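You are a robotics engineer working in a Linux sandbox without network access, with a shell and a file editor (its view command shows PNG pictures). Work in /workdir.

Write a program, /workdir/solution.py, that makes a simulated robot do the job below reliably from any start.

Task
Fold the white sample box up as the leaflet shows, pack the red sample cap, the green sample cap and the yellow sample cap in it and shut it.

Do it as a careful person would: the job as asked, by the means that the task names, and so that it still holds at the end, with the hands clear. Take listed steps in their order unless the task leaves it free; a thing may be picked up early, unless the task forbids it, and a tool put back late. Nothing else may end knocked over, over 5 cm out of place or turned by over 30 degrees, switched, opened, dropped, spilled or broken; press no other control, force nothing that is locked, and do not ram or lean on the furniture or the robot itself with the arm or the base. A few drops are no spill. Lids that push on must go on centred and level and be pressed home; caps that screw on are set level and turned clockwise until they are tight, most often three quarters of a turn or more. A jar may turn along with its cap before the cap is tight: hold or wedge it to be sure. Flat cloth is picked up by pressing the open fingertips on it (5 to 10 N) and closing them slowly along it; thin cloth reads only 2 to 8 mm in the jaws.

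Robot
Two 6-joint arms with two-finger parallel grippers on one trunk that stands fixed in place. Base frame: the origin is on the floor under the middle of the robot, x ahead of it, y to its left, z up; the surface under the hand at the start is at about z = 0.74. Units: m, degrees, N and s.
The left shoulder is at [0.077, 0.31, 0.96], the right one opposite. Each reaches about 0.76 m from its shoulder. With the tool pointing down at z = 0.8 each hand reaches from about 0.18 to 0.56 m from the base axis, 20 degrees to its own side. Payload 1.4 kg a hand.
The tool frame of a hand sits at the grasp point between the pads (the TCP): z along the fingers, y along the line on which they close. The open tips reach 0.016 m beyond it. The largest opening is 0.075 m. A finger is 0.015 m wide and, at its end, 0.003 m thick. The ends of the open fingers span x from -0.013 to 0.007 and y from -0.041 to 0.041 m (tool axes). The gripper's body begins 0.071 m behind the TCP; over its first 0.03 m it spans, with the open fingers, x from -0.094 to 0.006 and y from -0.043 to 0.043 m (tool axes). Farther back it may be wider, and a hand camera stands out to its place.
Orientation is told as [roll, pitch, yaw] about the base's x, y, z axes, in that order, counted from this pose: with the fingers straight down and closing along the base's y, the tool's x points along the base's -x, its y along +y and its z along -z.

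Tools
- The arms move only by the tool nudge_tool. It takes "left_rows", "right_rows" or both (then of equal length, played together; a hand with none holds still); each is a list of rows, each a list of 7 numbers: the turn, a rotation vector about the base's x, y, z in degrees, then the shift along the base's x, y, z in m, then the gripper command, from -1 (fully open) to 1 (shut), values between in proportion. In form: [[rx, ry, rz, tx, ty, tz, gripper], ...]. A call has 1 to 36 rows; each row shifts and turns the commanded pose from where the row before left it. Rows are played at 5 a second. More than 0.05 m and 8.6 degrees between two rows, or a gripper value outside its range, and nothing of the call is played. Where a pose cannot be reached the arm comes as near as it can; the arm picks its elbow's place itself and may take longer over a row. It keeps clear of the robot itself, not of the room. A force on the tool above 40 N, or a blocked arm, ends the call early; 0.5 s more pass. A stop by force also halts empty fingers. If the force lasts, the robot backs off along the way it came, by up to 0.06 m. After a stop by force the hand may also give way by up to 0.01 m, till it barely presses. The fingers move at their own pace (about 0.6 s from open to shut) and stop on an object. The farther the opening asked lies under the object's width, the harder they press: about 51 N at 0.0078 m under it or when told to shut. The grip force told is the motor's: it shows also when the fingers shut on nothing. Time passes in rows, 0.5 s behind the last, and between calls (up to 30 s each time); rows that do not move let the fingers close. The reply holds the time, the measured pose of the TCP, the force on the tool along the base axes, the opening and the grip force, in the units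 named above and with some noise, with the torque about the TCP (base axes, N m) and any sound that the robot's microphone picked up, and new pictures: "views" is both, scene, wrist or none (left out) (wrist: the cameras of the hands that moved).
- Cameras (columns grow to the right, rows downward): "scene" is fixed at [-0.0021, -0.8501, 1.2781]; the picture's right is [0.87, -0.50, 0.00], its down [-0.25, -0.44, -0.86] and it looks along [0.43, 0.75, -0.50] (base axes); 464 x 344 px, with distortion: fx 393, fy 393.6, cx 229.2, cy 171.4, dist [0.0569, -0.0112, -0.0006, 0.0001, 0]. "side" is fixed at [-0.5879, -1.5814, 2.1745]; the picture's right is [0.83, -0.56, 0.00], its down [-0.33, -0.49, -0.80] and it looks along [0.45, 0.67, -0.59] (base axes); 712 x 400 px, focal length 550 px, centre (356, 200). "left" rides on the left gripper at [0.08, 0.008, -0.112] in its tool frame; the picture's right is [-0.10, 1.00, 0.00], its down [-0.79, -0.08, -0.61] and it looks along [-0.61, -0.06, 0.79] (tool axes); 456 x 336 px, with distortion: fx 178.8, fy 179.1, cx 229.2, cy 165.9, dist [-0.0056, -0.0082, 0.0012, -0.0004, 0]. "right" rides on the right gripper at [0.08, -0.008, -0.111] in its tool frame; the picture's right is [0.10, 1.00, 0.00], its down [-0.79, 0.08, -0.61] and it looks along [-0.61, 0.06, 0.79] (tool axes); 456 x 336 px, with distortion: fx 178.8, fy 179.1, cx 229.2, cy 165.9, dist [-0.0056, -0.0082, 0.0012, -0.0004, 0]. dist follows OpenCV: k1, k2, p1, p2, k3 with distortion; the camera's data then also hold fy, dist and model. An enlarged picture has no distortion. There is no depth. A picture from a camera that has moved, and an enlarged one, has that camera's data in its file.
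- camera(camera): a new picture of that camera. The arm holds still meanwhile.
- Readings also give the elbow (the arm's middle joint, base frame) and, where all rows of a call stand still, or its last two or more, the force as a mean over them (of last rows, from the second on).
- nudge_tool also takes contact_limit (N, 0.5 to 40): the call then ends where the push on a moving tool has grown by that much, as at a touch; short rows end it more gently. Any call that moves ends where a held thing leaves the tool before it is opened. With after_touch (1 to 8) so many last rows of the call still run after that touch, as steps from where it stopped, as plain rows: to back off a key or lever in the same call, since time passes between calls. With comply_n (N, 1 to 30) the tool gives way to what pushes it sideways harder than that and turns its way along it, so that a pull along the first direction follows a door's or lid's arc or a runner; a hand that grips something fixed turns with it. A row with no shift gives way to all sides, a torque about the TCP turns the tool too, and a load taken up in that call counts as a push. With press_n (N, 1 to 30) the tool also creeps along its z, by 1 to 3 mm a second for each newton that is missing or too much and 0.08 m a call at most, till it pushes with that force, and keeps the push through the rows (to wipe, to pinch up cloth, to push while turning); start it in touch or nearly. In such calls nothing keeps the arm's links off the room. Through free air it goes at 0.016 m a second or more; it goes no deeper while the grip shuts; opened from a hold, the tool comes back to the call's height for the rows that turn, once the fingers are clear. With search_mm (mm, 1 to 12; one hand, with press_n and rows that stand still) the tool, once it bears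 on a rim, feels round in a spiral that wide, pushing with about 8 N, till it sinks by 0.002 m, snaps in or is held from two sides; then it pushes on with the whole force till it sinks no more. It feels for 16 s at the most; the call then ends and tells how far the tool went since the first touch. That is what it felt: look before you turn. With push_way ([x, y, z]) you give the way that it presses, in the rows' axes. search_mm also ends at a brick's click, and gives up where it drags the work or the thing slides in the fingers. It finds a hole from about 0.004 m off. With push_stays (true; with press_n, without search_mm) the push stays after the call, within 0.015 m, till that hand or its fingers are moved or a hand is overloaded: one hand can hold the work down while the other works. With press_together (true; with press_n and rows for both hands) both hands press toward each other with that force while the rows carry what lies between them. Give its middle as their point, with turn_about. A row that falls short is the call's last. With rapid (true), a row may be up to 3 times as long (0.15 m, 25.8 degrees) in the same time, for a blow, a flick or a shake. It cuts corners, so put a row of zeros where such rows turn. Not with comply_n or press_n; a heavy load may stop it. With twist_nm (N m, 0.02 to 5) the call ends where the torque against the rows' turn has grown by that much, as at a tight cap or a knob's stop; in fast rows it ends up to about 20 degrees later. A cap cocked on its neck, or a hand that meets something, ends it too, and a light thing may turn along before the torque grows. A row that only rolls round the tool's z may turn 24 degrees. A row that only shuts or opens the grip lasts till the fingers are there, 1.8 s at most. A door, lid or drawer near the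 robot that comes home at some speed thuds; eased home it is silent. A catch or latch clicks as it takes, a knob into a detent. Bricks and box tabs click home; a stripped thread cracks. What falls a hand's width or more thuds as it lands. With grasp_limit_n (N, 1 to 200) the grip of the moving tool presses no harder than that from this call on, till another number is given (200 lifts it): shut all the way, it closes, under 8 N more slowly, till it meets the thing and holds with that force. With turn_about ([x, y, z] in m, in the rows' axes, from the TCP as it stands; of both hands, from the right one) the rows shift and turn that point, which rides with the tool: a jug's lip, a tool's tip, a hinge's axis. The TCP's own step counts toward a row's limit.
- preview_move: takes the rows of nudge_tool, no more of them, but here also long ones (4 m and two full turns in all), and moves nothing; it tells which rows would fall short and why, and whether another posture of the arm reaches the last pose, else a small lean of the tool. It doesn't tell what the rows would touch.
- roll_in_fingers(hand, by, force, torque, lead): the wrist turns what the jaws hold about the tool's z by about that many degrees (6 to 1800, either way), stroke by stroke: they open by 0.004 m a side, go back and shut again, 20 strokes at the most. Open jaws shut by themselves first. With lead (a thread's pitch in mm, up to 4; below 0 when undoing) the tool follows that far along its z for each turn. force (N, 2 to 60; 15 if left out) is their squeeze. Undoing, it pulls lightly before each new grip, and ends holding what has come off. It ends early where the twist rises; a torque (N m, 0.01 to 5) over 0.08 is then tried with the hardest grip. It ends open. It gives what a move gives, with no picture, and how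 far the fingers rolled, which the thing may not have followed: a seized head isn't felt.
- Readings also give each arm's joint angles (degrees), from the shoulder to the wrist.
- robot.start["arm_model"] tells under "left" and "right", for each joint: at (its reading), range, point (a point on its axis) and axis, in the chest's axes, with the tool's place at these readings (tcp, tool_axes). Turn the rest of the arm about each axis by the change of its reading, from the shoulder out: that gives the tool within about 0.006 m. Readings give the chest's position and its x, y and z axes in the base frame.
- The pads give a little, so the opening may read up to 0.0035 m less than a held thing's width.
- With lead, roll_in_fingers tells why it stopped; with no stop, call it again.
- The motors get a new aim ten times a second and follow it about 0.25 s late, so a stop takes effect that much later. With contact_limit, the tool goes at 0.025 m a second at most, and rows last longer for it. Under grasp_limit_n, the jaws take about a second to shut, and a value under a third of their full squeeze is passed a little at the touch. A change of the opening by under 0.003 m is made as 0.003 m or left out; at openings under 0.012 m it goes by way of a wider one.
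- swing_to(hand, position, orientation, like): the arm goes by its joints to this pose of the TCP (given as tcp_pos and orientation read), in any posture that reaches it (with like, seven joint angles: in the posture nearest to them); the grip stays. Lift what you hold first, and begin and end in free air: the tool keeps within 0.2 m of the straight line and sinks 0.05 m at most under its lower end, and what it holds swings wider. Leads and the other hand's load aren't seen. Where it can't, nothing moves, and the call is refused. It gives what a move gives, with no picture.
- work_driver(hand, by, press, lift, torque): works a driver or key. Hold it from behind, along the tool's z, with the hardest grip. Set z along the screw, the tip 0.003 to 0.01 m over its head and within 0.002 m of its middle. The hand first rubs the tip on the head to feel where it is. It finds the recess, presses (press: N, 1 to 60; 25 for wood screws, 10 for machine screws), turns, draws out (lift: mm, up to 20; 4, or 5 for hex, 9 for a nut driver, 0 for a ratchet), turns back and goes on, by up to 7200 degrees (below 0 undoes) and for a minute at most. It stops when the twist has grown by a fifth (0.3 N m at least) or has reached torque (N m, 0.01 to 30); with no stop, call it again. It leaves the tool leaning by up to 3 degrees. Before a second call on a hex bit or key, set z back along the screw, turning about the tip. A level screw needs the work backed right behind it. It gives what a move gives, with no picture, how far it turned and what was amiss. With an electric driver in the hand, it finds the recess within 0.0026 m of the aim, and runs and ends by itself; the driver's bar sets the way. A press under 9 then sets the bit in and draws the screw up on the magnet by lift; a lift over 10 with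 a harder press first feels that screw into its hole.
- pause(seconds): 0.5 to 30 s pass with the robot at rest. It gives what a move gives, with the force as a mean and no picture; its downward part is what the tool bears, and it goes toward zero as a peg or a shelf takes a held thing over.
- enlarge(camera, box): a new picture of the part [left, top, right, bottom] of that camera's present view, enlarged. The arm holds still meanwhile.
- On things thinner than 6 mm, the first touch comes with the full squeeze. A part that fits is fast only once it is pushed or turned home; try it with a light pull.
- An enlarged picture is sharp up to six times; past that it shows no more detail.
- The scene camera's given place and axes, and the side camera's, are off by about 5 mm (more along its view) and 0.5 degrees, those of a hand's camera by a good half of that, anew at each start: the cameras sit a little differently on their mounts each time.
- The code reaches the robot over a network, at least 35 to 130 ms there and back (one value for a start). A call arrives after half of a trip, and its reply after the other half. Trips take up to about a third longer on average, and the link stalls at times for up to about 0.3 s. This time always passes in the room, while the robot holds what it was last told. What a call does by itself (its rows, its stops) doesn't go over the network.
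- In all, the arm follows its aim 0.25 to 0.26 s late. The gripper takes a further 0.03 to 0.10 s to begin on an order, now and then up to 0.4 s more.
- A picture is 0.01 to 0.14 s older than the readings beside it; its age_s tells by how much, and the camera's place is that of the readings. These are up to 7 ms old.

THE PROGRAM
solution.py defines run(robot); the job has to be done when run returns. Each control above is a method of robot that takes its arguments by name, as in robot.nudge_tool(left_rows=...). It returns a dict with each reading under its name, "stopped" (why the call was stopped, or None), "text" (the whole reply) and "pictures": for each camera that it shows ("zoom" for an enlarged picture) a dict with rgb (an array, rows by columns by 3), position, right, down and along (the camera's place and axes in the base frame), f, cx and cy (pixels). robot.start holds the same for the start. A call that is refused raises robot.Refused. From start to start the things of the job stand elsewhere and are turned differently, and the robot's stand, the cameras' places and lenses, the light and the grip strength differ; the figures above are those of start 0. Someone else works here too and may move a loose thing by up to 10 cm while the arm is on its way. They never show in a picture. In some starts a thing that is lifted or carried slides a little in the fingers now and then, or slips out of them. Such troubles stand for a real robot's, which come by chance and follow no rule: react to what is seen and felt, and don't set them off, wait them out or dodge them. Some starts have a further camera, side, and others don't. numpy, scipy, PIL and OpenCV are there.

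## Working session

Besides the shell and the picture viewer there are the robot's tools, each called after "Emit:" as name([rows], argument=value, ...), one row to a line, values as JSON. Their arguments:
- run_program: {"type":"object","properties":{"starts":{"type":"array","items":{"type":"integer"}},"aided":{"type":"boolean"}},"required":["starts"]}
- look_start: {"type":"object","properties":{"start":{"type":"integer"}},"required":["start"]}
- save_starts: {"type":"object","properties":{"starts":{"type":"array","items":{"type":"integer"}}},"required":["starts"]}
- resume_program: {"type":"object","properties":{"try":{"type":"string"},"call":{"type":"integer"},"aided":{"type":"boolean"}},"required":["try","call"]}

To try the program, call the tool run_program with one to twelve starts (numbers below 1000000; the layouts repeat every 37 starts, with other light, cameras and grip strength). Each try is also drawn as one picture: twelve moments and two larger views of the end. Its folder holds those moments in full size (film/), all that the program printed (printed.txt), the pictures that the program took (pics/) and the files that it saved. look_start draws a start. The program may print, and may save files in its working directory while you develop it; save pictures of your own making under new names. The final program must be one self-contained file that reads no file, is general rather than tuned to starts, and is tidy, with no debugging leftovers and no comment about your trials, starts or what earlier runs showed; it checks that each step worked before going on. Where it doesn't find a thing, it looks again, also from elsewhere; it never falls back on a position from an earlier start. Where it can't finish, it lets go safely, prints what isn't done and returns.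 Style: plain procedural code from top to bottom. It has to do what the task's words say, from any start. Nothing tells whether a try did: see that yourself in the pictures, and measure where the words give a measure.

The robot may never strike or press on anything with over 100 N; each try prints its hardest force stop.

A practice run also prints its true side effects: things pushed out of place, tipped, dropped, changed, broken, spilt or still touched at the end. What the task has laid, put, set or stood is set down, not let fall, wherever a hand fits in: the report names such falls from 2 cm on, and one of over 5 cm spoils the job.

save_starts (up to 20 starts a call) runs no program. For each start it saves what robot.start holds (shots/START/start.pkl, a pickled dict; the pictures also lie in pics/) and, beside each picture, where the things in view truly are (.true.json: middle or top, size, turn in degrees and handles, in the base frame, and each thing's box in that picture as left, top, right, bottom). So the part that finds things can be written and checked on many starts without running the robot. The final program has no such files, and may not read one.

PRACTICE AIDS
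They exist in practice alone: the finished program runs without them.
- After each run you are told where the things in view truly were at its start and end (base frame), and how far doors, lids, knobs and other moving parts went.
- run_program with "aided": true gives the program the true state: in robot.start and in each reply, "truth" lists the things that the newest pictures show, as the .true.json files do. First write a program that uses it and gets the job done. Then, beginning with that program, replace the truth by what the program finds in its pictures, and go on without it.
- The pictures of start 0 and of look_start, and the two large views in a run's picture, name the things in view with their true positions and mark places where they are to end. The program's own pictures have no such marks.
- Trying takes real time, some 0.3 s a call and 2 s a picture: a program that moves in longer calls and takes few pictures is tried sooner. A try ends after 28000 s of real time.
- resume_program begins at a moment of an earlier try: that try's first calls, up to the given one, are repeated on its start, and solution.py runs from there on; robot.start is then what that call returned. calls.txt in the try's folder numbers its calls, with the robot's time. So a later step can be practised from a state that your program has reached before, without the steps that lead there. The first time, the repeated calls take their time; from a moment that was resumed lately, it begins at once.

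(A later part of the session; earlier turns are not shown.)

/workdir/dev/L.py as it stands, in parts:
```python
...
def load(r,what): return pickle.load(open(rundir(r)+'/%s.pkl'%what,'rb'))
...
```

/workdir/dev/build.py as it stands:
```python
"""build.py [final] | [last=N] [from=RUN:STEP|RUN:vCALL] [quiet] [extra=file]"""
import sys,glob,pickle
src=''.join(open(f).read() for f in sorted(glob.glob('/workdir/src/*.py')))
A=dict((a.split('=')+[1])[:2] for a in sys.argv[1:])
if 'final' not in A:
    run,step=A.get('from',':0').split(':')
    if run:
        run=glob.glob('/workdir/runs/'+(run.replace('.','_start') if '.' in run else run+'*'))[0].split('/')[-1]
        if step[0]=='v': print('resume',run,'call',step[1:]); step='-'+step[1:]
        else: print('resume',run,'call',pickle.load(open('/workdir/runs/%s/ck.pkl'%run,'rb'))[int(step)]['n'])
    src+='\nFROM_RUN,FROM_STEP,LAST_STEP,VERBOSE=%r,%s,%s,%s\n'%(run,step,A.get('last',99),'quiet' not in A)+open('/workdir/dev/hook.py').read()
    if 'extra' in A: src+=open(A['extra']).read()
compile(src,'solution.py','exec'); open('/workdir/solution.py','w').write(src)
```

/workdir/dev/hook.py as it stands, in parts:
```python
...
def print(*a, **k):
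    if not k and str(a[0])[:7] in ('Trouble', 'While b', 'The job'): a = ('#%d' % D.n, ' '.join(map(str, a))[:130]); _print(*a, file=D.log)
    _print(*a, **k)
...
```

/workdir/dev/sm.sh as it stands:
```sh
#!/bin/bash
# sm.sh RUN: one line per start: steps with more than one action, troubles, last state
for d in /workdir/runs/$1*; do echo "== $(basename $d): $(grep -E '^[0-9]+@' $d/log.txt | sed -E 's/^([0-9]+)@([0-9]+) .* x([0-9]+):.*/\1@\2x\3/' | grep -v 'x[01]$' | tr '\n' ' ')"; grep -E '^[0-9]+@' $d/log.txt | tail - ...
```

Emit:
resume_program(try="098_start16", call=415, aided=true)

```text
start 16: the program ran to its end; ended at 724 s after 45 calls; force stops 0; side effects: none; picture: runs/109_start16/film.png
truly, at the start (base frame, m): white sample box middle [0.478, -0.183, 0.741], turned 148.0 degrees; red sample cap middle [0.429, 0.175, 0.753], turned 64.0 degrees; white sample box inside top [0.477, -0.184, 0.743], turned 148.0 degrees; green sample cap middle [0.59, 0.108, 0.753], turned 26.0 degrees; yellow sample cap middle [0.749, 0.17, 0.753], turned -100.0 degrees; white paste jar middle [0.385, 0.465, 0.759], turned -90.0 degrees; white sample box right side middle [0.383, -0.123, 0.741], turned to 0.0 degrees (shut 90.0, open 0.0); white sample box right back ear middle [0.321, -0.222, 0.741], turned to 0.0 degrees (shut 90.0, open 0.0); white sample box right front ear middle [0.446, -0.024, 0.741], turned to -0.0 degrees (shut 90.0, open 0.0); white sample box back wall middle [0.415, -0.282, 0.741], turned to -0.0 degrees (shut 90.0, open 0.0); purple paste jar middle [0.385, 0.295, 0.759], turned -90.0 degrees; white sample box right lid wing middle [0.268, -0.325, 0.741], turned to 0.0 degrees (shut 90.0, open 0.0);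 white sample box front wall middle [0.541, -0.084, 0.741], turned to -0.0 degrees (shut 90.0, open 0.0); white sample box lid middle [0.356, -0.377, 0.741], turned to -0.0 degrees (shut 90.0, open 0.0); white sample box wall top middle [0.556, -0.059, 0.741], turned to -0.0 degrees (shut 90.0, open 0.0); teal box middle [0.57, 0.38, 0.767], turned -90.0 degrees
truly, at the end (base frame, m): white sample box middle [0.402, -0.027, 0.741], turned 178.0 degrees; red sample cap middle [0.398, -0.069, 0.756], turned -14.0 degrees; white sample box inside top [0.402, -0.029, 0.743], turned 178.0 degrees; green sample cap middle [0.433, -0.006, 0.756], turned 67.0 degrees; yellow sample cap middle [0.372, -0.007, 0.756], turned -42.0 degrees; white sample box wall top middle [0.405, 0.062, 0.793], turned to 82.1 degrees (shut 90.0, open 0.0); white sample box right side middle [0.316, -0.024, 0.767], turned to 91.3 degrees (shut 90.0, open 0.0); white sample box inner wall middle [0.405, 0.058, 0.768], turned to 97.0 degrees (shut 90.0, open 0.0); white sample box front wall middle [0.405, 0.065, 0.767], turned to 89.5 degrees (shut 90.0, open 0.0); white sample box right back ear middle [0.341, -0.112, 0.766], turned to 92.2 degrees (shut 90.0, open 0.0); white sample box left side middle [0.487, -0.03, 0.767], turned to 91.3 degrees (shut 90.0, open 0.0); white sample box left back ear middle [0.456, -0.12, 0.766], turned to 84.5 degrees (shut 90.0, open 0.0); white sample box back wall middle [0.397, -0.144, 0.742], turned to 0.0 degrees (shut 90.0, open 0.0); white sample box lid flap middle [0.389, -0.363, 0.742], turned to 0.0 degrees (shut 90.0, open 0.0); white sample box right lid wing middle [0.291, -0.256, 0.742], turned to -0.0 degrees (shut 90.0, open 0.0); white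 sample box lid middle [0.393, -0.256, 0.742], turned to -0.0 degrees (shut 90.0, open 0.0)
truly, parts that move: white sample box right side turns from 90 (shut) to 0 (open) degrees: 0 at the start, 0 to 91.3 on the way, 91.3 at the end; white sample box right back ear turns from 90 (shut) to 0 (open) degrees: 0 at the start, 0 to 92.2 on the way, 92.2 at the end; white sample box right front ear turns from 90 (shut) to 0 (open) degrees: -0 at the start, -0 to -0 on the way, -0 at the end; white sample box back wall turns from 90 (shut) to 0 (open) degrees: -0 at the start, -0 to -0 on the way, 0 at the end; white sample box right lid wing turns from 90 (shut) to 0 (open) degrees: 0 at the start, 0 to 0 on the way, -0 at the end; white sample box front wall turns from 90 (shut) to 0 (open) degrees: -0 at the start, -0 to 89.5 on the way, 89.5 at the end; white sample box lid turns from 90 (shut) to 0 (open) degrees: -0 at the start, -0 to -0 on the way, -0 at the end; white sample box wall top turns from 90 (shut) to 0 (open) degrees: -0 at the start, -0 to 82.1 on the way, 82.1 at the end
425 [761. 196. 767.] [767. 196.] 27.0 [3.3, -51.6, -14.8] [0.3, -0.2, -0.8] w75.0 ([0.749, 0.17, 0.753], 0)
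427 [761. 196. 765.] [767. 196.] 29.6 [2.9, -52.3, -14.8] [0.0, 0.9, -0.9] w54.7 ([0.75, 0.169, 0.753], 0)
446 [542. 236. 753.] [540. 235.] 56.1 [-1.8, -5.5, -62.5] [0.2, 0.2, 1.3] w74.9 ([0.531, 0.215, 0.753], 0)
448 [540. 236. 750.] [540. 235.] 55.8 [-2.4, -5.4, -62.5] [-0.9, 0.1, -0.1] w56.6 ([0.532, 0.216, 0.754], 0)
17@415 the yellow cap is packed x2: box 418,-13,180 (402,-27,178) rs=90 ls=90 rfe=90 rbe=94 lfe=90 lbe=85 fw=90 wt=82 iw=97
calls 460 clock 723.6
```

```bash
cd /workdir; cp -r src /tmp/src_110; python3 dev/build.py quiet
```

```text
(no output)
```

Emit:
run_program(starts=[2,5,6,9,11,12,15,17], aided=true)

```text
start 2: the program ran to its end; ended at 951 s after 599 calls; force stops 0; side effects: none; picture: runs/110_start2/film.png
truly, at the start (base frame, m): white sample box middle [0.409, -0.18, 0.741], turned 172.0 degrees; red sample cap middle [0.278, 0.177, 0.753], turned 145.0 degrees; white sample box inside top [0.409, -0.182, 0.743], turned 172.0 degrees; green sample cap middle [0.496, 0.147, 0.753], turned 28.0 degrees; yellow sample cap middle [0.381, 0.129, 0.753], turned 1.0 degrees; white sample box right side middle [0.298, -0.164, 0.741], turned to 0.0 degrees (shut 90.0, open 0.0); white sample box right front ear middle [0.315, -0.048, 0.741], turned to -0.0 degrees (shut 90.0, open 0.0); white sample box front wall middle [0.426, -0.064, 0.741], turned to -0.0 degrees (shut 90.0, open 0.0); white sample box right back ear middle [0.282, -0.28, 0.741], turned to 0.0 degrees (shut 90.0, open 0.0); purple paste jar middle [0.235, 0.345, 0.759], turned -90.0 degrees; white sample box inner wall middle [0.434, -0.007, 0.741], turned to 0.0 degrees (shut 90.0, open 0.0); white sample box wall top middle [0.43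, -0.035, 0.741], turned to -0.0 degrees (shut 90.0, open 0.0); white sample box back wall middle [0.393, -0.296, 0.741], turned to -0.0 degrees (shut 90.0, open 0.0); white sample box left side middle [0.52, -0.196, 0.741], turned to 0.0 degrees (shut 90.0, open 0.0); teal box middle [0.42, 0.43, 0.767], turned -90.0 degrees; white sample box left front ear middle [0.537, -0.08, 0.741], turned to -0.0 degrees (shut 90.0, open 0.0)
truly, at the end (base frame, m): white sample box middle [0.405, -0.137, 0.742], turned 177.0 degrees; red sample cap middle [0.278, 0.177, 0.753], turned 145.0 degrees; white sample box inside top [0.405, -0.139, 0.743], turned 177.0 degrees; green sample cap middle [0.497, 0.16, 0.753], turned 30.0 degrees; yellow sample cap middle [0.378, 0.16, 0.753], turned 6.0 degrees; white sample box inner wall middle [0.41, -0.04, 0.793], turned to 74.1 degrees (shut 90.0, open 0.0); white sample box wall top middle [0.411, -0.015, 0.785], turned to 43.6 degrees (shut 90.0, open 0.0); white sample box front wall middle [0.41, -0.03, 0.762], turned to 52.1 degrees (shut 90.0, open 0.0); white sample box right front ear middle [0.353, -0.046, 0.766], turned to 89.2 degrees (shut 90.0, open 0.0); white sample box left front ear middle [0.466, -0.052, 0.766], turned to 89.3 degrees (shut 90.0, open 0.0); white sample box right back ear middle [0.343, -0.221, 0.766], turned to 93.6 degrees (shut 90.0, open 0.0); white sample box left back ear middle [0.457, -0.23, 0.766], turned to 87.5 degrees (shut 90.0, open 0.0); white sample box right side middle [0.319, -0.133, 0.767], turned to 91.3 degrees (shut 90.0, open 0.0); white sample box left side middle [0.491, -0.142, 0.767], turned to 91.3 degrees (shut 90.0, open 0.0); white sample box back wall middle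 [0.399, -0.254, 0.741], turned to -0.0 degrees (shut 90.0, open 0.0); white sample box lid middle [0.393, -0.366, 0.741], turned to -0.0 degrees (shut 90.0, open 0.0)
truly, parts that move: white sample box right side turns from 90 (shut) to 0 (open) degrees: 0 at the start, 0 to 161.3 on the way, 91.3 at the end; white sample box right front ear turns from 90 (shut) to 0 (open) degrees: -0 at the start, -78.9 to 172 on the way, 89.2 at the end; white sample box front wall turns from 90 (shut) to 0 (open) degrees: -0 at the start, -0.1 to 90.8 on the way, 52.1 at the end; white sample box right back ear turns from 90 (shut) to 0 (open) degrees: 0 at the start, -78.9 to 172 on the way, 93.6 at the end; white sample box inner wall turns from 90 (shut) to 0 (open) degrees: 0 at the start, -0.1 to 125.9 on the way, 74.1 at the end; white sample box wall top turns from 90 (shut) to 0 (open) degrees: -0 at the start, -0 to 79 on the way, 43.6 at the end; white sample box back wall turns from 90 (shut) to 0 (open) degrees: -0 at the start, -0 to 2.8 on the way, -0 at the end; white sample box left side turns from 90 (shut) to 0 (open) degrees: 0 at the start, 0 to 161.3 on the way, 91.3 at the end
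13@309 x5
#595 The job is not finished: could not see to it that the tabs are locked
calls 599 clock 951.1

start 5: the program ran to its end; ended at 1034 s after 651 calls; force stops 0; side effects: none; picture: runs/110_start5/film.png
truly, at the start (base frame, m): white sample box middle [0.454, -0.226, 0.741], turned -167.0 degrees; red sample cap middle [0.333, 0.023, 0.753], turned 113.0 degrees; white sample box inside top [0.454, -0.227, 0.743], turned -167.0 degrees; green sample cap middle [0.535, 0.13, 0.753], turned -151.0 degrees; yellow sample cap middle [0.464, 0.035, 0.753], turned 105.0 degrees; purple paste jar middle [0.335, 0.245, 0.759], turned -90.0 degrees; white sample box right front ear middle [0.319, -0.136, 0.741], turned to -0.0 degrees (shut 90.0, open 0.0); white sample box inner wall middle [0.415, -0.055, 0.741], turned to 0.0 degrees (shut 90.0, open 0.0); white sample box right side middle [0.344, -0.25, 0.741], turned to 0.0 degrees (shut 90.0, open 0.0); white sample box wall top middle [0.422, -0.083, 0.741], turned to -0.0 degrees (shut 90.0, open 0.0); white sample box front wall middle [0.428, -0.111, 0.741], turned to -0.0 degrees (shut 90.0, open 0.0); white sample box left front ear middle [0.537, -0.086, 0.741], turned to -0.0 degrees (shut 90.0, open 0.0); white sample box right back ear middle [0.37, -0.364, 0.741], turned to 0.0 degrees (shut 90.0, open 0.0); white paste jar middle [0.335, 0.415, 0.759], turned -90.0 degrees; white sample box back wall middle [0.48, -0.34, 0.741], turned to -0.0 degrees (shut 90.0, open 0.0); teal box middle [0.52, 0.33, 0.767], turned -90.0 degrees
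truly, at the end (base frame, m): white sample box middle [0.414, -0.016, 0.742], turned -177.0 degrees; red sample cap middle [0.409, -0.058, 0.756], turned 112.0 degrees; white sample box inside top [0.414, -0.018, 0.743], turned -177.0 degrees; green sample cap middle [0.446, 0.009, 0.756], turned -128.0 degrees; yellow sample cap middle [0.376, 0.006, 0.756], turned -114.0 degrees; white sample box right front ear middle [0.353, 0.07, 0.766], turned to 89.4 degrees (shut 90.0, open 0.0); white sample box inner wall middle [0.407, 0.119, 0.782], turned to 57.6 degrees (shut 90.0, open 0.0); white sample box right side middle [0.328, -0.02, 0.767], turned to 91.1 degrees (shut 90.0, open 0.0); white sample box wall top middle [0.407, 0.127, 0.756], turned to 42.7 degrees (shut 90.0, open 0.0); purple paste jar middle [0.335, 0.245, 0.759], turned -90.0 degrees; white sample box right lid wing middle [0.323, -0.253, 0.744], turned to 8.6 degrees (shut 90.0, open 0.0); white sample box front wall middle [0.408, 0.1, 0.747], turned to 13.4 degrees (shut 90.0, open 0.0); white sample box lid flap middle [0.429, -0.352, 0.742], turned to 1.3 degrees (shut 90.0, open 0.0); white sample box left front ear middle [0.466, 0.076, 0.766], turned to 86.8 degrees (shut 90.0, open 0.0); white sample box lid middle [0.424, -0.245, 0.741], turned to 0.0 degrees (shut 90.0, open 0.0); white sample box right back ear middle [0.36, -0.105, 0.766], turned to 93.1 degrees (shut 90.0, open 0.0)
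truly, parts that move: white sample box right front ear turns from 90 (shut) to 0 (open) degrees: -0 at the start, -78.6 to 172 on the way, 89.4 at the end; white sample box inner wall turns from 90 (shut) to 0 (open) degrees: 0 at the start, -0.6 to 129.8 on the way, 57.6 at the end; white sample box right side turns from 90 (shut) to 0 (open) degrees: 0 at the start, 0 to 161.1 on the way, 91.1 at the end; white sample box wall top turns from 90 (shut) to 0 (open) degrees: -0 at the start, -0.1 to 97.6 on the way, 42.7 at the end; white sample box front wall turns from 90 (shut) to 0 (open) degrees: -0 at the start, -0.1 to 90.7 on the way, 13.4 at the end; white sample box left front ear turns from 90 (shut) to 0 (open) degrees: -0 at the start, -76.6 to 169.8 on the way, 86.8 at the end; white sample box right back ear turns from 90 (shut) to 0 (open) degrees: 0 at the start, -78.6 to 172 on the way, 93.1 at the end; white sample box back wall turns from 90 (shut) to 0 (open) degrees: -0 at the start, -5.1 to 0.2 on the way, -0 at the end
1@12 x2
#526 Trouble before a wing is up: the left hand is held up
#560 Trouble before a wing is up: the left hand is held up
#583 Trouble before a wing is up: the front wall is not in the jaws
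#608 Trouble before a wing is up: the left hand is held up
#631 Trouble before a wing is up: the front wall is not in the jaws
18@494 x5
#647 The job is not finished: could not see to it that a wing is up
calls 651 clock 1033.8

start 6: the program ran to its end; ended at 1223 s after 735 calls; force stops 0; side effects: none; picture: runs/110_start6/film.png
truly, at the start (base frame, m): white sample box middle [0.514, 0.064, 0.741], turned 163.0 degrees; red sample cap middle [0.373, 0.306, 0.753], turned 170.0 degrees; white sample box inside top [0.513, 0.063, 0.743], turned 163.0 degrees; green sample cap middle [0.319, 0.205, 0.753], turned -71.0 degrees; yellow sample cap middle [0.622, 0.302, 0.753], turned 27.0 degrees; purple paste jar middle [0.335, 0.395, 0.759], turned -90.0 degrees; white sample box right back ear middle [0.373, -0.015, 0.741], turned to 0.0 degrees (shut 90.0, open 0.0); white sample box right lid wing middle [0.349, -0.129, 0.741], turned to 0.0 degrees (shut 90.0, open 0.0); white sample box right front ear middle [0.44, 0.209, 0.741], turned to -0.0 degrees (shut 90.0, open 0.0); white paste jar middle [0.335, 0.565, 0.759], turned -90.0 degrees; white sample box right side middle [0.406, 0.097, 0.741], turned to 0.0 degrees (shut 90.0, open 0.0); white sample box back wall middle [0.48, -0.048, 0.741], turned to -0.0 degrees (shut 90.0, open 0.0); teal box middle [0.52, 0.48, 0.767], turned -90.0 degrees; white sample box lid middle [0.448, -0.155, 0.741], turned to 0.0 degrees (shut 90.0, open 0.0); white sample box inner wall middle [0.564, 0.231, 0.741], turned to 0.0 degrees (shut 90.0, open 0.0); white sample box wall top middle [0.556, 0.204, 0.741], turned to -0.0 degrees (shut 90.0, open 0.0)
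truly, at the end (base frame, m): white sample box middle [0.396, 0.043, 0.741], turned -179.0 degrees; white sample box inside top [0.396, 0.042, 0.743], turned -179.0 degrees; green sample cap middle [0.425, 0.058, 0.756], turned 159.0 degrees; yellow sample cap middle [0.359, 0.062, 0.756], turned 22.0 degrees; white sample box wall top middle [0.395, 0.132, 0.793], turned to 79.1 degrees (shut 90.0, open 0.0); white sample box lid flap middle [0.395, 0.123, 0.77], turned to 87.0 degrees (shut 90.0, open 0.0); white sample box inner wall middle [0.395, 0.128, 0.769], turned to 100.0 degrees (shut 90.0, open 0.0); white sample box front wall middle [0.394, 0.135, 0.767], turned to 89.6 degrees (shut 90.0, open 0.0); white sample box lid middle [0.396, 0.036, 0.792], turned to 92.8 degrees (shut 90.0, open 0.0); white sample box right front ear middle [0.338, 0.131, 0.766], turned to 89.6 degrees (shut 90.0, open 0.0); white sample box left front ear middle [0.452, 0.133, 0.767], turned to 89.6 degrees (shut 90.0, open 0.0); white sample box right lid wing middle [0.318, 0.038, 0.772], turned to 100.0 degrees (shut 90.0, open 0.0); white sample box right side middle [0.31, 0.042, 0.767], turned to 91.2 degrees (shut 90.0, open 0.0); white sample box left lid wing middle [0.477, 0.041, 0.772], turned to 94.8 degrees (shut 90.0, open 0.0); white sample box left side middle [0.483, 0.045, 0.767], turned to 90.4 degrees (shut 90.0, open 0.0); white sample box back wall middle [0.398, -0.049, 0.767], turned to 87.6 degrees (shut 90.0, open 0.0)
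truly, parts that move: white sample box right back ear turns from 90 (shut) to 0 (open) degrees: 0 at the start, -78.4 to 172 on the way, 89.5 at the end; white sample box right lid wing turns from 90 (shut) to 0 (open) degrees: 0 at the start, 0 to 172 on the way, 100 at the end; white sample box right front ear turns from 90 (shut) to 0 (open) degrees: -0 at the start, -78.4 to 172 on the way, 89.6 at the end; white sample box right side turns from 90 (shut) to 0 (open) degrees: 0 at the start, 0 to 161 on the way, 91.2 at the end; white sample box back wall turns from 90 (shut) to 0 (open) degrees: -0 at the start, -4.2 to 90.6 on the way, 87.6 at the end; white sample box lid turns from 90 (shut) to 0 (open) degrees: 0 at the start, -7.7 to 92.8 on the way, 92.8 at the end; white sample box inner wall turns from 90 (shut) to 0 (open) degrees: 0 at the start, 0 to 122.1 on the way, 100 at the end; white sample box wall top turns from 90 (shut) to 0 (open) degrees: -0 at the start, -0.1 to 97.6 on the way, 79.1 at the end
#464 Trouble before a wing is up: the box did not get to its place
18@422 x2
21@613 x2
The box is folded, packed and shut.
calls 735 clock 1222.6

start 9: the program ran to its end; ended at 1031 s after 648 calls; force stops 0; side effects: none; picture: runs/110_start9/film.png
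truly, at the start (base frame, m): white sample box middle [0.493, -0.125, 0.741], turned -146.0 degrees; red sample cap middle [0.397, 0.161, 0.753], turned -136.0 degrees; white sample box inside top [0.494, -0.126, 0.743], turned -146.0 degrees; green sample cap middle [0.533, 0.175, 0.753], turned 26.0 degrees; yellow sample cap middle [0.643, 0.245, 0.753], turned -93.0 degrees; white sample box right front ear middle [0.335, -0.089, 0.741], turned to -0.0 degrees (shut 90.0, open 0.0); white sample box right side middle [0.4, -0.187, 0.741], turned to 0.0 degrees (shut 90.0, open 0.0); white sample box front wall middle [0.428, -0.027, 0.741], turned to -0.0 degrees (shut 90.0, open 0.0); white sample box wall top middle [0.412, -0.003, 0.741], turned to -0.0 degrees (shut 90.0, open 0.0); white sample box inner wall middle [0.397, 0.021, 0.741], turned to 0.0 degrees (shut 90.0, open 0.0); white sample box right back ear middle [0.465, -0.284, 0.741], turned to 0.0 degrees (shut 90.0, open 0.0); purple paste jar middle [0.385, 0.345, 0.759], turned -90.0 degrees; white sample box back wall middle [0.558, -0.222, 0.741], turned to -0.0 degrees (shut 90.0, open 0.0); white sample box left front ear middle [0.521, 0.035, 0.741], turned to -0.0 degrees (shut 90.0, open 0.0); white sample box left side middle [0.587, -0.062, 0.741], turned to 0.0 degrees (shut 90.0, open 0.0); white sample box right lid wing middle [0.537, -0.375, 0.741], turned to 0.0 degrees (shut 90.0, open 0.0)
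truly, at the end (base frame, m): white sample box middle [0.425, 0.052, 0.741], turned 178.0 degrees; red sample cap middle [0.421, 0.009, 0.756], turned 149.0 degrees; white sample box inside top [0.425, 0.051, 0.743], turned 178.0 degrees; green sample cap middle [0.458, 0.07, 0.756], turned 51.0 degrees; yellow sample cap middle [0.388, 0.072, 0.756], turned -83.0 degrees; white sample box inner wall middle [0.429, 0.159, 0.792], turned to 66.8 degrees (shut 90.0, open 0.0); white sample box lid flap middle [0.428, 0.135, 0.778], turned to 82.1 degrees (shut 90.0, open 0.0); white sample box lid middle [0.425, 0.045, 0.796], turned to 90.3 degrees (shut 90.0, open 0.0); white sample box wall top middle [0.429, 0.183, 0.778], turned to 48.7 degrees (shut 90.0, open 0.0); white sample box right front ear middle [0.371, 0.144, 0.767], turned to 86.4 degrees (shut 90.0, open 0.0); white sample box front wall middle [0.429, 0.163, 0.758], turned to 40.9 degrees (shut 90.0, open 0.0); white sample box left front ear middle [0.485, 0.14, 0.767], turned to 86.4 degrees (shut 90.0, open 0.0); white sample box right lid wing middle [0.345, 0.052, 0.776], turned to 95.6 degrees (shut 90.0, open 0.0); white sample box right side middle [0.338, 0.056, 0.767], turned to 90.0 degrees (shut 90.0, open 0.0); white sample box left lid wing middle [0.505, 0.046, 0.776], turned to 93.8 degrees (shut 90.0, open 0.0); white sample box left side middle [0.511, 0.049, 0.767], turned to 90.0 degrees (shut 90.0, open 0.0)
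truly, parts that move: white sample box right front ear turns from 90 (shut) to 0 (open) degrees: -0 at the start, -78.4 to 172 on the way, 86.4 at the end; white sample box right side turns from 90 (shut) to 0 (open) degrees: 0 at the start, -0.1 to 161 on the way, 90 at the end; white sample box front wall turns from 90 (shut) to 0 (open) degrees: -0 at the start, -1.2 to 90.6 on the way, 40.9 at the end; white sample box wall top turns from 90 (shut) to 0 (open) degrees: -0 at the start, -0 to 97.6 on the way, 48.7 at the end; white sample box inner wall turns from 90 (shut) to 0 (open) degrees: 0 at the start, -0.2 to 127.9 on the way, 66.8 at the end; white sample box right back ear turns from 90 (shut) to 0 (open) degrees: 0 at the start, -78.3 to 172 on the way, 90.9 at the end; white sample box back wall turns from 90 (shut) to 0 (open) degrees: -0 at the start, -4.6 to 90.5 on the way, 87.5 at the end; white sample box left front ear turns from 90 (shut) to 0 (open) degrees: -0 at the start, -78.1 to 170.3 on the way, 86.4 at the end
The box is folded, packed and shut.
calls 648 clock 1030.6

start 11: the program ran to its end; ended at 1181 s after 742 calls; force stops 0; side effects: none; picture: runs/110_start11/film.png
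truly, at the start (base frame, m): white sample box middle [0.484, -0.158, 0.741], turned -157.0 degrees; red sample cap middle [0.483, 0.157, 0.753], turned -175.0 degrees; white sample box inside top [0.485, -0.159, 0.743], turned -157.0 degrees; green sample cap middle [0.437, 0.251, 0.753], turned -176.0 degrees; yellow sample cap middle [0.593, 0.143, 0.753], turned 74.0 degrees; white paste jar middle [0.385, 0.515, 0.759], turned -90.0 degrees; purple paste jar middle [0.385, 0.345, 0.759], turned -90.0 degrees; white sample box right front ear middle [0.335, -0.094, 0.741], turned to -0.0 degrees (shut 90.0, open 0.0); white sample box inner wall middle [0.415, 0.003, 0.741], turned to 0.0 degrees (shut 90.0, open 0.0); white sample box wall top middle [0.426, -0.023, 0.741], turned to -0.0 degrees (shut 90.0, open 0.0); white sample box right side middle [0.381, -0.202, 0.741], turned to 0.0 degrees (shut 90.0, open 0.0); white sample box front wall middle [0.438, -0.05, 0.741], turned to -0.0 degrees (shut 90.0, open 0.0); teal box middle [0.57, 0.43, 0.767], turned -90.0 degrees; white sample box right back ear middle [0.428, -0.309, 0.741], turned to 0.0 degrees (shut 90.0, open 0.0); white sample box left front ear middle [0.54, -0.005, 0.741], turned to -0.0 degrees (shut 90.0, open 0.0); white sample box left side middle [0.587, -0.113, 0.741], turned to 0.0 degrees (shut 90.0, open 0.0)
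truly, at the end (base frame, m): white sample box middle [0.408, 0.04, 0.741], turned -180.0 degrees; red sample cap middle [0.406, -0.003, 0.756], turned 119.0 degrees; white sample box inside top [0.408, 0.039, 0.743], turned -180.0 degrees; green sample cap middle [0.441, 0.06, 0.756], turned 36.0 degrees; yellow sample cap middle [0.365, 0.062, 0.756], turned 89.0 degrees; white sample box wall top middle [0.407, 0.129, 0.793], turned to 82.4 degrees (shut 90.0, open 0.0); white sample box inner wall middle [0.407, 0.125, 0.768], turned to 96.7 degrees (shut 90.0, open 0.0); white sample box front wall middle [0.407, 0.132, 0.767], turned to 89.5 degrees (shut 90.0, open 0.0); white sample box lid flap middle [0.407, 0.121, 0.766], turned to 85.7 degrees (shut 90.0, open 0.0); white sample box lid middle [0.408, 0.033, 0.79], turned to 94.1 degrees (shut 90.0, open 0.0); white sample box right front ear middle [0.35, 0.129, 0.766], turned to 89.6 degrees (shut 90.0, open 0.0); white sample box left front ear middle [0.464, 0.129, 0.767], turned to 89.6 degrees (shut 90.0, open 0.0); white sample box right lid wing middle [0.329, 0.036, 0.77], turned to 100.2 degrees (shut 90.0, open 0.0); white sample box right side middle [0.322, 0.04, 0.767], turned to 91.2 degrees (shut 90.0, open 0.0); white sample box left lid wing middle [0.488, 0.037, 0.77], turned to 95.4 degrees (shut 90.0, open 0.0); white sample box left side middle [0.494, 0.041, 0.767], turned to 90.2 degrees (shut 90.0, open 0.0)
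truly, parts that move: white sample box right front ear turns from 90 (shut) to 0 (open) degrees: -0 at the start, -78.4 to 172 on the way, 89.6 at the end; white sample box inner wall turns from 90 (shut) to 0 (open) degrees: 0 at the start, -0.1 to 114.5 on the way, 96.7 at the end; white sample box wall top turns from 90 (shut) to 0 (open) degrees: -0 at the start, -0 to 92.4 on the way, 82.4 at the end; white sample box right side turns from 90 (shut) to 0 (open) degrees: 0 at the start, -0.7 to 161 on the way, 91.2 at the end; white sample box front wall turns from 90 (shut) to 0 (open) degrees: -0 at the start, -0.1 to 90.8 on the way, 89.5 at the end; white sample box right back ear turns from 90 (shut) to 0 (open) degrees: 0 at the start, -78.4 to 172 on the way, 89.5 at the end; white sample box left front ear turns from 90 (shut) to 0 (open) degrees: -0 at the start, -78.9 to 172 on the way, 89.6 at the end; white sample box left side turns from 90 (shut) to 0 (open) degrees: 0 at the start, 0 to 161.2 on the way, 90.2 at the end
#378 Trouble before the green cap is packed: stopped in row 5 (left hand): the held thing left the tool; the commanded pose is now the 
16@369 x2
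#476 Trouble before a wing is up: the left hand is held up
18@439 x2
21@627 x2
The box is folded, packed and shut.
calls 742 clock 1180.5

start 12: the program ran to its end; ended at 1142 s after 713 calls; force stops 0; side effects: none; picture: runs/110_start12/film.png
truly, at the start (base frame, m): white sample box middle [0.426, -0.192, 0.741], turned -137.0 degrees; red sample cap middle [0.42, 0.098, 0.753], turned -10.0 degrees; white sample box inside top [0.427, -0.193, 0.743], turned -137.0 degrees; green sample cap middle [0.3, 0.155, 0.753], turned -72.0 degrees; yellow sample cap middle [0.579, 0.024, 0.753], turned -42.0 degrees; white sample box front wall middle [0.346, -0.106, 0.741], turned to -0.0 degrees (shut 90.0, open 0.0); white sample box right front ear middle [0.264, -0.182, 0.741], turned to -0.0 degrees (shut 90.0, open 0.0); white sample box right side middle [0.344, -0.268, 0.741], turned to 0.0 degrees (shut 90.0, open 0.0); purple paste jar middle [0.285, 0.245, 0.759], turned -90.0 degrees; white sample box wall top middle [0.327, -0.085, 0.741], turned to -0.0 degrees (shut 90.0, open 0.0); white sample box inner wall middle [0.307, -0.064, 0.741], turned to 0.0 degrees (shut 90.0, open 0.0); white sample box left front ear middle [0.428, -0.029, 0.741], turned to -0.0 degrees (shut 90.0, open 0.0); white sample box left side middle [0.508, -0.115, 0.741], turned to 0.0 degrees (shut 90.0, open 0.0); white sample box back wall middle [0.506, -0.278, 0.741], turned to -0.0 degrees (shut 90.0, open 0.0); white sample box right back ear middle [0.424, -0.353, 0.741], turned to 0.0 degrees (shut 90.0, open 0.0); white sample box left back ear middle [0.588, -0.201, 0.741], turned to 0.0 degrees (shut 90.0, open 0.0)
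truly, at the end (base frame, m): white sample box middle [0.402, 0.026, 0.741], turned 176.0 degrees; red sample cap middle [0.394, -0.022, 0.756], turned -9.0 degrees; white sample box inside top [0.402, 0.024, 0.743], turned 176.0 degrees; green sample cap middle [0.438, 0.041, 0.756], turned -61.0 degrees; yellow sample cap middle [0.367, 0.049, 0.756], turned 101.0 degrees; white sample box wall top middle [0.408, 0.114, 0.793], turned to 80.1 degrees (shut 90.0, open 0.0); white sample box lid flap middle [0.408, 0.106, 0.773], turned to 87.8 degrees (shut 90.0, open 0.0); white sample box inner wall middle [0.408, 0.11, 0.769], turned to 99.0 degrees (shut 90.0, open 0.0); white sample box front wall middle [0.408, 0.117, 0.767], turned to 89.5 degrees (shut 90.0, open 0.0); white sample box lid middle [0.402, 0.019, 0.793], turned to 91.9 degrees (shut 90.0, open 0.0); white sample box right front ear middle [0.352, 0.118, 0.766], turned to 89.6 degrees (shut 90.0, open 0.0); white sample box left front ear middle [0.465, 0.11, 0.767], turned to 89.6 degrees (shut 90.0, open 0.0); white sample box right lid wing middle [0.322, 0.027, 0.773], turned to 95.6 degrees (shut 90.0, open 0.0); white sample box right side middle [0.317, 0.031, 0.767], turned to 91.3 degrees (shut 90.0, open 0.0); white sample box left lid wing middle [0.482, 0.017, 0.773], turned to 95.5 degrees (shut 90.0, open 0.0); white sample box left side middle [0.489, 0.02, 0.767], turned to 90.1 degrees (shut 90.0, open 0.0)
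truly, parts that move: white sample box front wall turns from 90 (shut) to 0 (open) degrees: -0 at the start, -0.1 to 90.7 on the way, 89.5 at the end; white sample box right front ear turns from 90 (shut) to 0 (open) degrees: -0 at the start, -78.9 to 172 on the way, 89.6 at the end; white sample box right side turns from 90 (shut) to 0 (open) degrees: 0 at the start, 0 to 161.3 on the way, 91.3 at the end; white sample box wall top turns from 90 (shut) to 0 (open) degrees: -0 at the start, -0 to 97.7 on the way, 80.1 at the end; white sample box inner wall turns from 90 (shut) to 0 (open) degrees: 0 at the start, -0.1 to 127.4 on the way, 99 at the end; white sample box left front ear turns from 90 (shut) to 0 (open) degrees: -0 at the start, -78.4 to 171.9 on the way, 89.6 at the end; white sample box left side turns from 90 (shut) to 0 (open) degrees: 0 at the start, 0 to 161 on the way, 90.1 at the end; white sample box back wall turns from 90 (shut) to 0 (open) degrees: -0 at the start, -2.1 to 90.5 on the way, 87.6 at the end
1@12 x2
#66 Trouble before the card lies where it is folded: the right camera does not see the box and its folds
2@54 x2
The box is folded, packed and shut.
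calls 713 clock 1142.2

start 15: the program ran to its end; ended at 1064 s after 680 calls; force stops 0; side effects: none; picture: runs/110_start15/film.png
truly, at the start (base frame, m): white sample box middle [0.492, -0.201, 0.741], turned 164.0 degrees; red sample cap middle [0.361, 0.02, 0.753], turned -95.0 degrees; white sample box inside top [0.492, -0.203, 0.743], turned 164.0 degrees; green sample cap middle [0.482, 0.072, 0.753], turned -170.0 degrees; yellow sample cap middle [0.343, 0.161, 0.753], turned -2.0 degrees; white sample box right back ear middle [0.352, -0.282, 0.741], turned to 0.0 degrees (shut 90.0, open 0.0); white sample box right side middle [0.385, -0.17, 0.741], turned to 0.0 degrees (shut 90.0, open 0.0); white sample box right front ear middle [0.418, -0.057, 0.741], turned to -0.0 degrees (shut 90.0, open 0.0); purple paste jar middle [0.335, 0.245, 0.759], turned -90.0 degrees; white sample box back wall middle [0.459, -0.314, 0.741], turned to -0.0 degrees (shut 90.0, open 0.0); white sample box right lid wing middle [0.329, -0.396, 0.741], turned to 0.0 degrees (shut 90.0, open 0.0); white sample box lid middle [0.428, -0.421, 0.741], turned to 0.0 degrees (shut 90.0, open 0.0); white sample box front wall middle [0.525, -0.089, 0.741], turned to -0.0 degrees (shut 90.0, open 0.0); white sample box inner wall middle [0.542, -0.034, 0.741], turned to 0.0 degrees (shut 90.0, open 0.0); white sample box wall top middle [0.534, -0.061, 0.741], turned to -0.0 degrees (shut 90.0, open 0.0); white sample box left back ear middle [0.567, -0.345, 0.741], turned to 0.0 degrees (shut 90.0, open 0.0)
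truly, at the end (base frame, m): white sample box middle [0.378, 0.025, 0.741], turned 174.0 degrees; red sample cap middle [0.372, -0.017, 0.756], turned -174.0 degrees; white sample box inside top [0.378, 0.023, 0.743], turned 174.0 degrees; green sample cap middle [0.417, 0.043, 0.756], turned 44.0 degrees; yellow sample cap middle [0.342, 0.051, 0.756], turned -16.0 degrees; white sample box wall top middle [0.387, 0.113, 0.793], turned to 84.1 degrees (shut 90.0, open 0.0); white sample box inner wall middle [0.387, 0.109, 0.768], turned to 95.0 degrees (shut 90.0, open 0.0); white sample box front wall middle [0.388, 0.116, 0.767], turned to 89.5 degrees (shut 90.0, open 0.0); white sample box lid flap middle [0.386, 0.105, 0.767], turned to 86.1 degrees (shut 90.0, open 0.0); white sample box right front ear middle [0.331, 0.118, 0.766], turned to 89.6 degrees (shut 90.0, open 0.0); white sample box lid middle [0.378, 0.018, 0.79], turned to 93.7 degrees (shut 90.0, open 0.0); white sample box left front ear middle [0.444, 0.107, 0.767], turned to 89.6 degrees (shut 90.0, open 0.0); white sample box right lid wing middle [0.298, 0.029, 0.77], turned to 95.3 degrees (shut 90.0, open 0.0); white sample box right side middle [0.293, 0.033, 0.767], turned to 91.3 degrees (shut 90.0, open 0.0); white sample box left lid wing middle [0.458, 0.013, 0.77], turned to 93.7 degrees (shut 90.0, open 0.0); white sample box left side middle [0.465, 0.016, 0.767], turned to 89.5 degrees (shut 90.0, open 0.0)
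truly, parts that move: white sample box right back ear turns from 90 (shut) to 0 (open) degrees: 0 at the start, -78.8 to 172 on the way, 91.3 at the end; white sample box right side turns from 90 (shut) to 0 (open) degrees: 0 at the start, 0 to 161.1 on the way, 91.3 at the end; white sample box right front ear turns from 90 (shut) to 0 (open) degrees: -0 at the start, -78.8 to 172 on the way, 89.6 at the end; white sample box back wall turns from 90 (shut) to 0 (open) degrees: -0 at the start, -2.5 to 90.6 on the way, 87.7 at the end; white sample box right lid wing turns from 90 (shut) to 0 (open) degrees: 0 at the start, 0 to 172 on the way, 95.3 at the end; white sample box lid turns from 90 (shut) to 0 (open) degrees: 0 at the start, -5.3 to 93.7 on the way, 93.7 at the end; white sample box front wall turns from 90 (shut) to 0 (open) degrees: -0 at the start, -0.1 to 90.7 on the way, 89.5 at the end; white sample box inner wall turns from 90 (shut) to 0 (open) degrees: 0 at the start, -0.9 to 120.2 on the way, 95 at the end
1@12 x2
The box is folded, packed and shut.
calls 680 clock 1064.1

start 17: the program ran to its end; ended at 1308 s after 807 calls; force stops 0; side effects: none; picture: runs/110_start17/film.png
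truly, at the start (base frame, m): white sample box middle [0.388, -0.146, 0.741], turned -140.0 degrees; red sample cap middle [0.334, 0.16, 0.753], turned 111.0 degrees; white sample box inside top [0.389, -0.147, 0.743], turned -140.0 degrees; green sample cap middle [0.474, 0.127, 0.753], turned -94.0 degrees; yellow sample cap middle [0.603, 0.252, 0.753], turned -105.0 degrees; white sample box front wall middle [0.313, -0.056, 0.741], turned to -0.0 degrees (shut 90.0, open 0.0); white sample box right front ear middle [0.227, -0.128, 0.741], turned to -0.0 degrees (shut 90.0, open 0.0); white sample box right side middle [0.302, -0.218, 0.741], turned to 0.0 degrees (shut 90.0, open 0.0); white sample box wall top middle [0.294, -0.034, 0.741], turned to -0.0 degrees (shut 90.0, open 0.0); white sample box inner wall middle [0.276, -0.012, 0.741], turned to 0.0 degrees (shut 90.0, open 0.0); purple paste jar middle [0.285, 0.345, 0.759], turned -90.0 degrees; white sample box left front ear middle [0.398, 0.016, 0.741], turned to -0.0 degrees (shut 90.0, open 0.0); white sample box left side middle [0.474, -0.074, 0.741], turned to 0.0 degrees (shut 90.0, open 0.0); white sample box back wall middle [0.463, -0.236, 0.741], turned to -0.0 degrees (shut 90.0, open 0.0); white sample box right back ear middle [0.377, -0.307, 0.741], turned to 0.0 degrees (shut 90.0, open 0.0); white sample box left back ear middle [0.549, -0.163, 0.741], turned to 0.0 degrees (shut 90.0, open 0.0)
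truly, at the end (base frame, m): white sample box middle [0.405, 0.044, 0.741], turned 177.0 degrees; red sample cap middle [0.406, 0.0, 0.756], turned 41.0 degrees; green sample cap middle [0.441, 0.063, 0.756], turned -61.0 degrees; yellow sample cap middle [0.369, 0.067, 0.756], turned -96.0 degrees; white sample box wall top middle [0.41, 0.133, 0.793], turned to 78.6 degrees (shut 90.0, open 0.0); white sample box lid flap middle [0.41, 0.125, 0.773], turned to 87.8 degrees (shut 90.0, open 0.0); white sample box inner wall middle [0.41, 0.129, 0.769], turned to 100.5 degrees (shut 90.0, open 0.0); white sample box lid middle [0.405, 0.037, 0.793], turned to 91.9 degrees (shut 90.0, open 0.0); white sample box front wall middle [0.41, 0.136, 0.767], turned to 89.6 degrees (shut 90.0, open 0.0); white sample box right front ear middle [0.354, 0.136, 0.766], turned to 89.6 degrees (shut 90.0, open 0.0); white sample box left front ear middle [0.467, 0.129, 0.766], turned to 89.6 degrees (shut 90.0, open 0.0); white sample box right lid wing middle [0.325, 0.045, 0.773], turned to 95.2 degrees (shut 90.0, open 0.0); white sample box right side middle [0.319, 0.049, 0.767], turned to 91.3 degrees (shut 90.0, open 0.0); white sample box left lid wing middle [0.485, 0.036, 0.773], turned to 95.5 degrees (shut 90.0, open 0.0); white sample box left side middle [0.491, 0.04, 0.767], turned to 91.3 degrees (shut 90.0, open 0.0); white sample box back wall middle [0.4, -0.048, 0.767], turned to 87.6 degrees (shut 90.0, open 0.0)
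truly, parts that move: white sample box front wall turns from 90 (shut) to 0 (open) degrees: -0 at the start, -0.1 to 90.7 on the way, 89.6 at the end; white sample box right front ear turns from 90 (shut) to 0 (open) degrees: -0 at the start, -78.9 to 172 on the way, 89.6 at the end; white sample box right side turns from 90 (shut) to 0 (open) degrees: 0 at the start, 0 to 161.4 on the way, 91.3 at the end; white sample box wall top turns from 90 (shut) to 0 (open) degrees: -0 at the start, -0 to 97.1 on the way, 78.6 at the end; white sample box inner wall turns from 90 (shut) to 0 (open) degrees: 0 at the start, -0.2 to 126 on the way, 100.5 at the end; white sample box left front ear turns from 90 (shut) to 0 (open) degrees: -0 at the start, -78.9 to 171.4 on the way, 89.6 at the end; white sample box left side turns from 90 (shut) to 0 (open) degrees: 0 at the start, 0 to 161.2 on the way, 91.3 at the end; white sample box back wall turns from 90 (shut) to 0 (open) degrees: -0 at the start, -2.2 to 90.6 on the way, 87.6 at the end
1@12 x2
#63 Trouble before the card lies where it is folded: the right camera does not see the box and its folds
2@51 x2
#182 Trouble before a side is up: stopped in row 10 (right hand): the arm was blocked (hand on something outside); the commanded pose i
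4@158 x2
13@394 x2
#510 Trouble before the red cap is packed: stopped in row 3 (left hand): the held thing left the tool; the commanded pose is now the me
The box is folded, packed and shut.
calls 807 clock 1308.4
```

```bash
cd /workdir; dev/sm.sh 110 | grep ==; for s in 2 5 6 9 11 12 15 17; do echo "== $s"; grep -E 'HEARD' runs/110_start$s/log.txt | cut -c1-130 | head -5; grep -E '^13@' runs/110_start$s/log.txt | sed -E 's/rs=.*fw=/fw=/' | cut -c1-120; done
```

```text
== 110_start11: 16@369x2 18@439x2 21@627x2 
== 110_start12: 1@12x2 2@54x2 
== 110_start15: 1@12x2 
== 110_start17: 1@12x2 2@51x2 4@158x2 13@394x2 
== 110_start2: 13@309x5 
== 110_start5: 1@12x2 18@494x5 
== 110_start6: 18@422x2 21@613x2 
== 110_start9: 
== 2
13@309 the tabs are locked x5: box 407,-136,178 (405,-137,177) fw=51 wt=51(44) iw=69(74)
== 5
13@357 the tabs are locked x1: box 384,-139,181 (391,-126,183) fw=90 wt=50(70) iw=52(109)
== 6
#332 HEARD roll_front click, click
13@288 the tabs are locked x1: box 385,-122,180 (394,-121,181) fw=91 wt=82(79) iw=97(100)
== 9
13@314 the tabs are locked x1: box 408,-132,181 (416,-123,182) fw=90 wt=51(70) iw=55(109)
== 11
#327 HEARD roll_front click, click
13@299 the tabs are locked x1: box 412,-131,179 (408,-131,179) fw=89 wt=82 iw=97
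== 12
#415 HEARD roll_front click, click
13@372 the tabs are locked x1: box 400,-133,182 (395,-143,180) fw=89 wt=82(79) iw=97(100)
== 15
#396 HEARD roll_front click, click
13@362 the tabs are locked x1: box 389,-130,180 (377,-140,178) fw=85(90) wt=82 iw=97
== 17
#474 HEARD roll_front click, click
13@394 the tabs are locked x2: box 400,-135,181 (409,-125,182) fw=90 wt=82(79) iw=97(100)
```

```bash
cd /workdir; for s in 5 9; do echo "== $s"; python3 - $s <<'EOF'
import pickle,sys
V=pickle.load(open('/workdir/runs/110_start%s/views.pkl'%sys.argv[1],'rb')); last=None
for v in V:
    T=v['truth'] or {}; t=tuple(round(T[k]['now']) if k in T else None for k in ('fw','wt','iw'))
    if t[0] and t[0]>5 and (last is None or abs(t[0]-last)>2): print(v['n'],v['stack'][:50],t); last=t[0]
EOF
done
```

```text
== 5
357 raise_front/inspect/look/glance/take_view (41, 9, 8)
412 roll_front/inspect/look/glance/take_view (90, 70, 109)
539 recover/overlook/take_view (52, 50, 69)
590 recover/overlook/take_view (48, 54, 69)
615 recover/overlook/take_view (13, 43, 58)
== 9
314 raise_front/inspect/look/glance/take_view (34, 12, 12)
366 roll_front/inspect/look/glance/take_view (90, 70, 109)
588 shut_lid/steady_tray/look/glance/take_view (51, 50, 70)
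644 shut_lid/see_lid/take_view (41, 49, 67)
```

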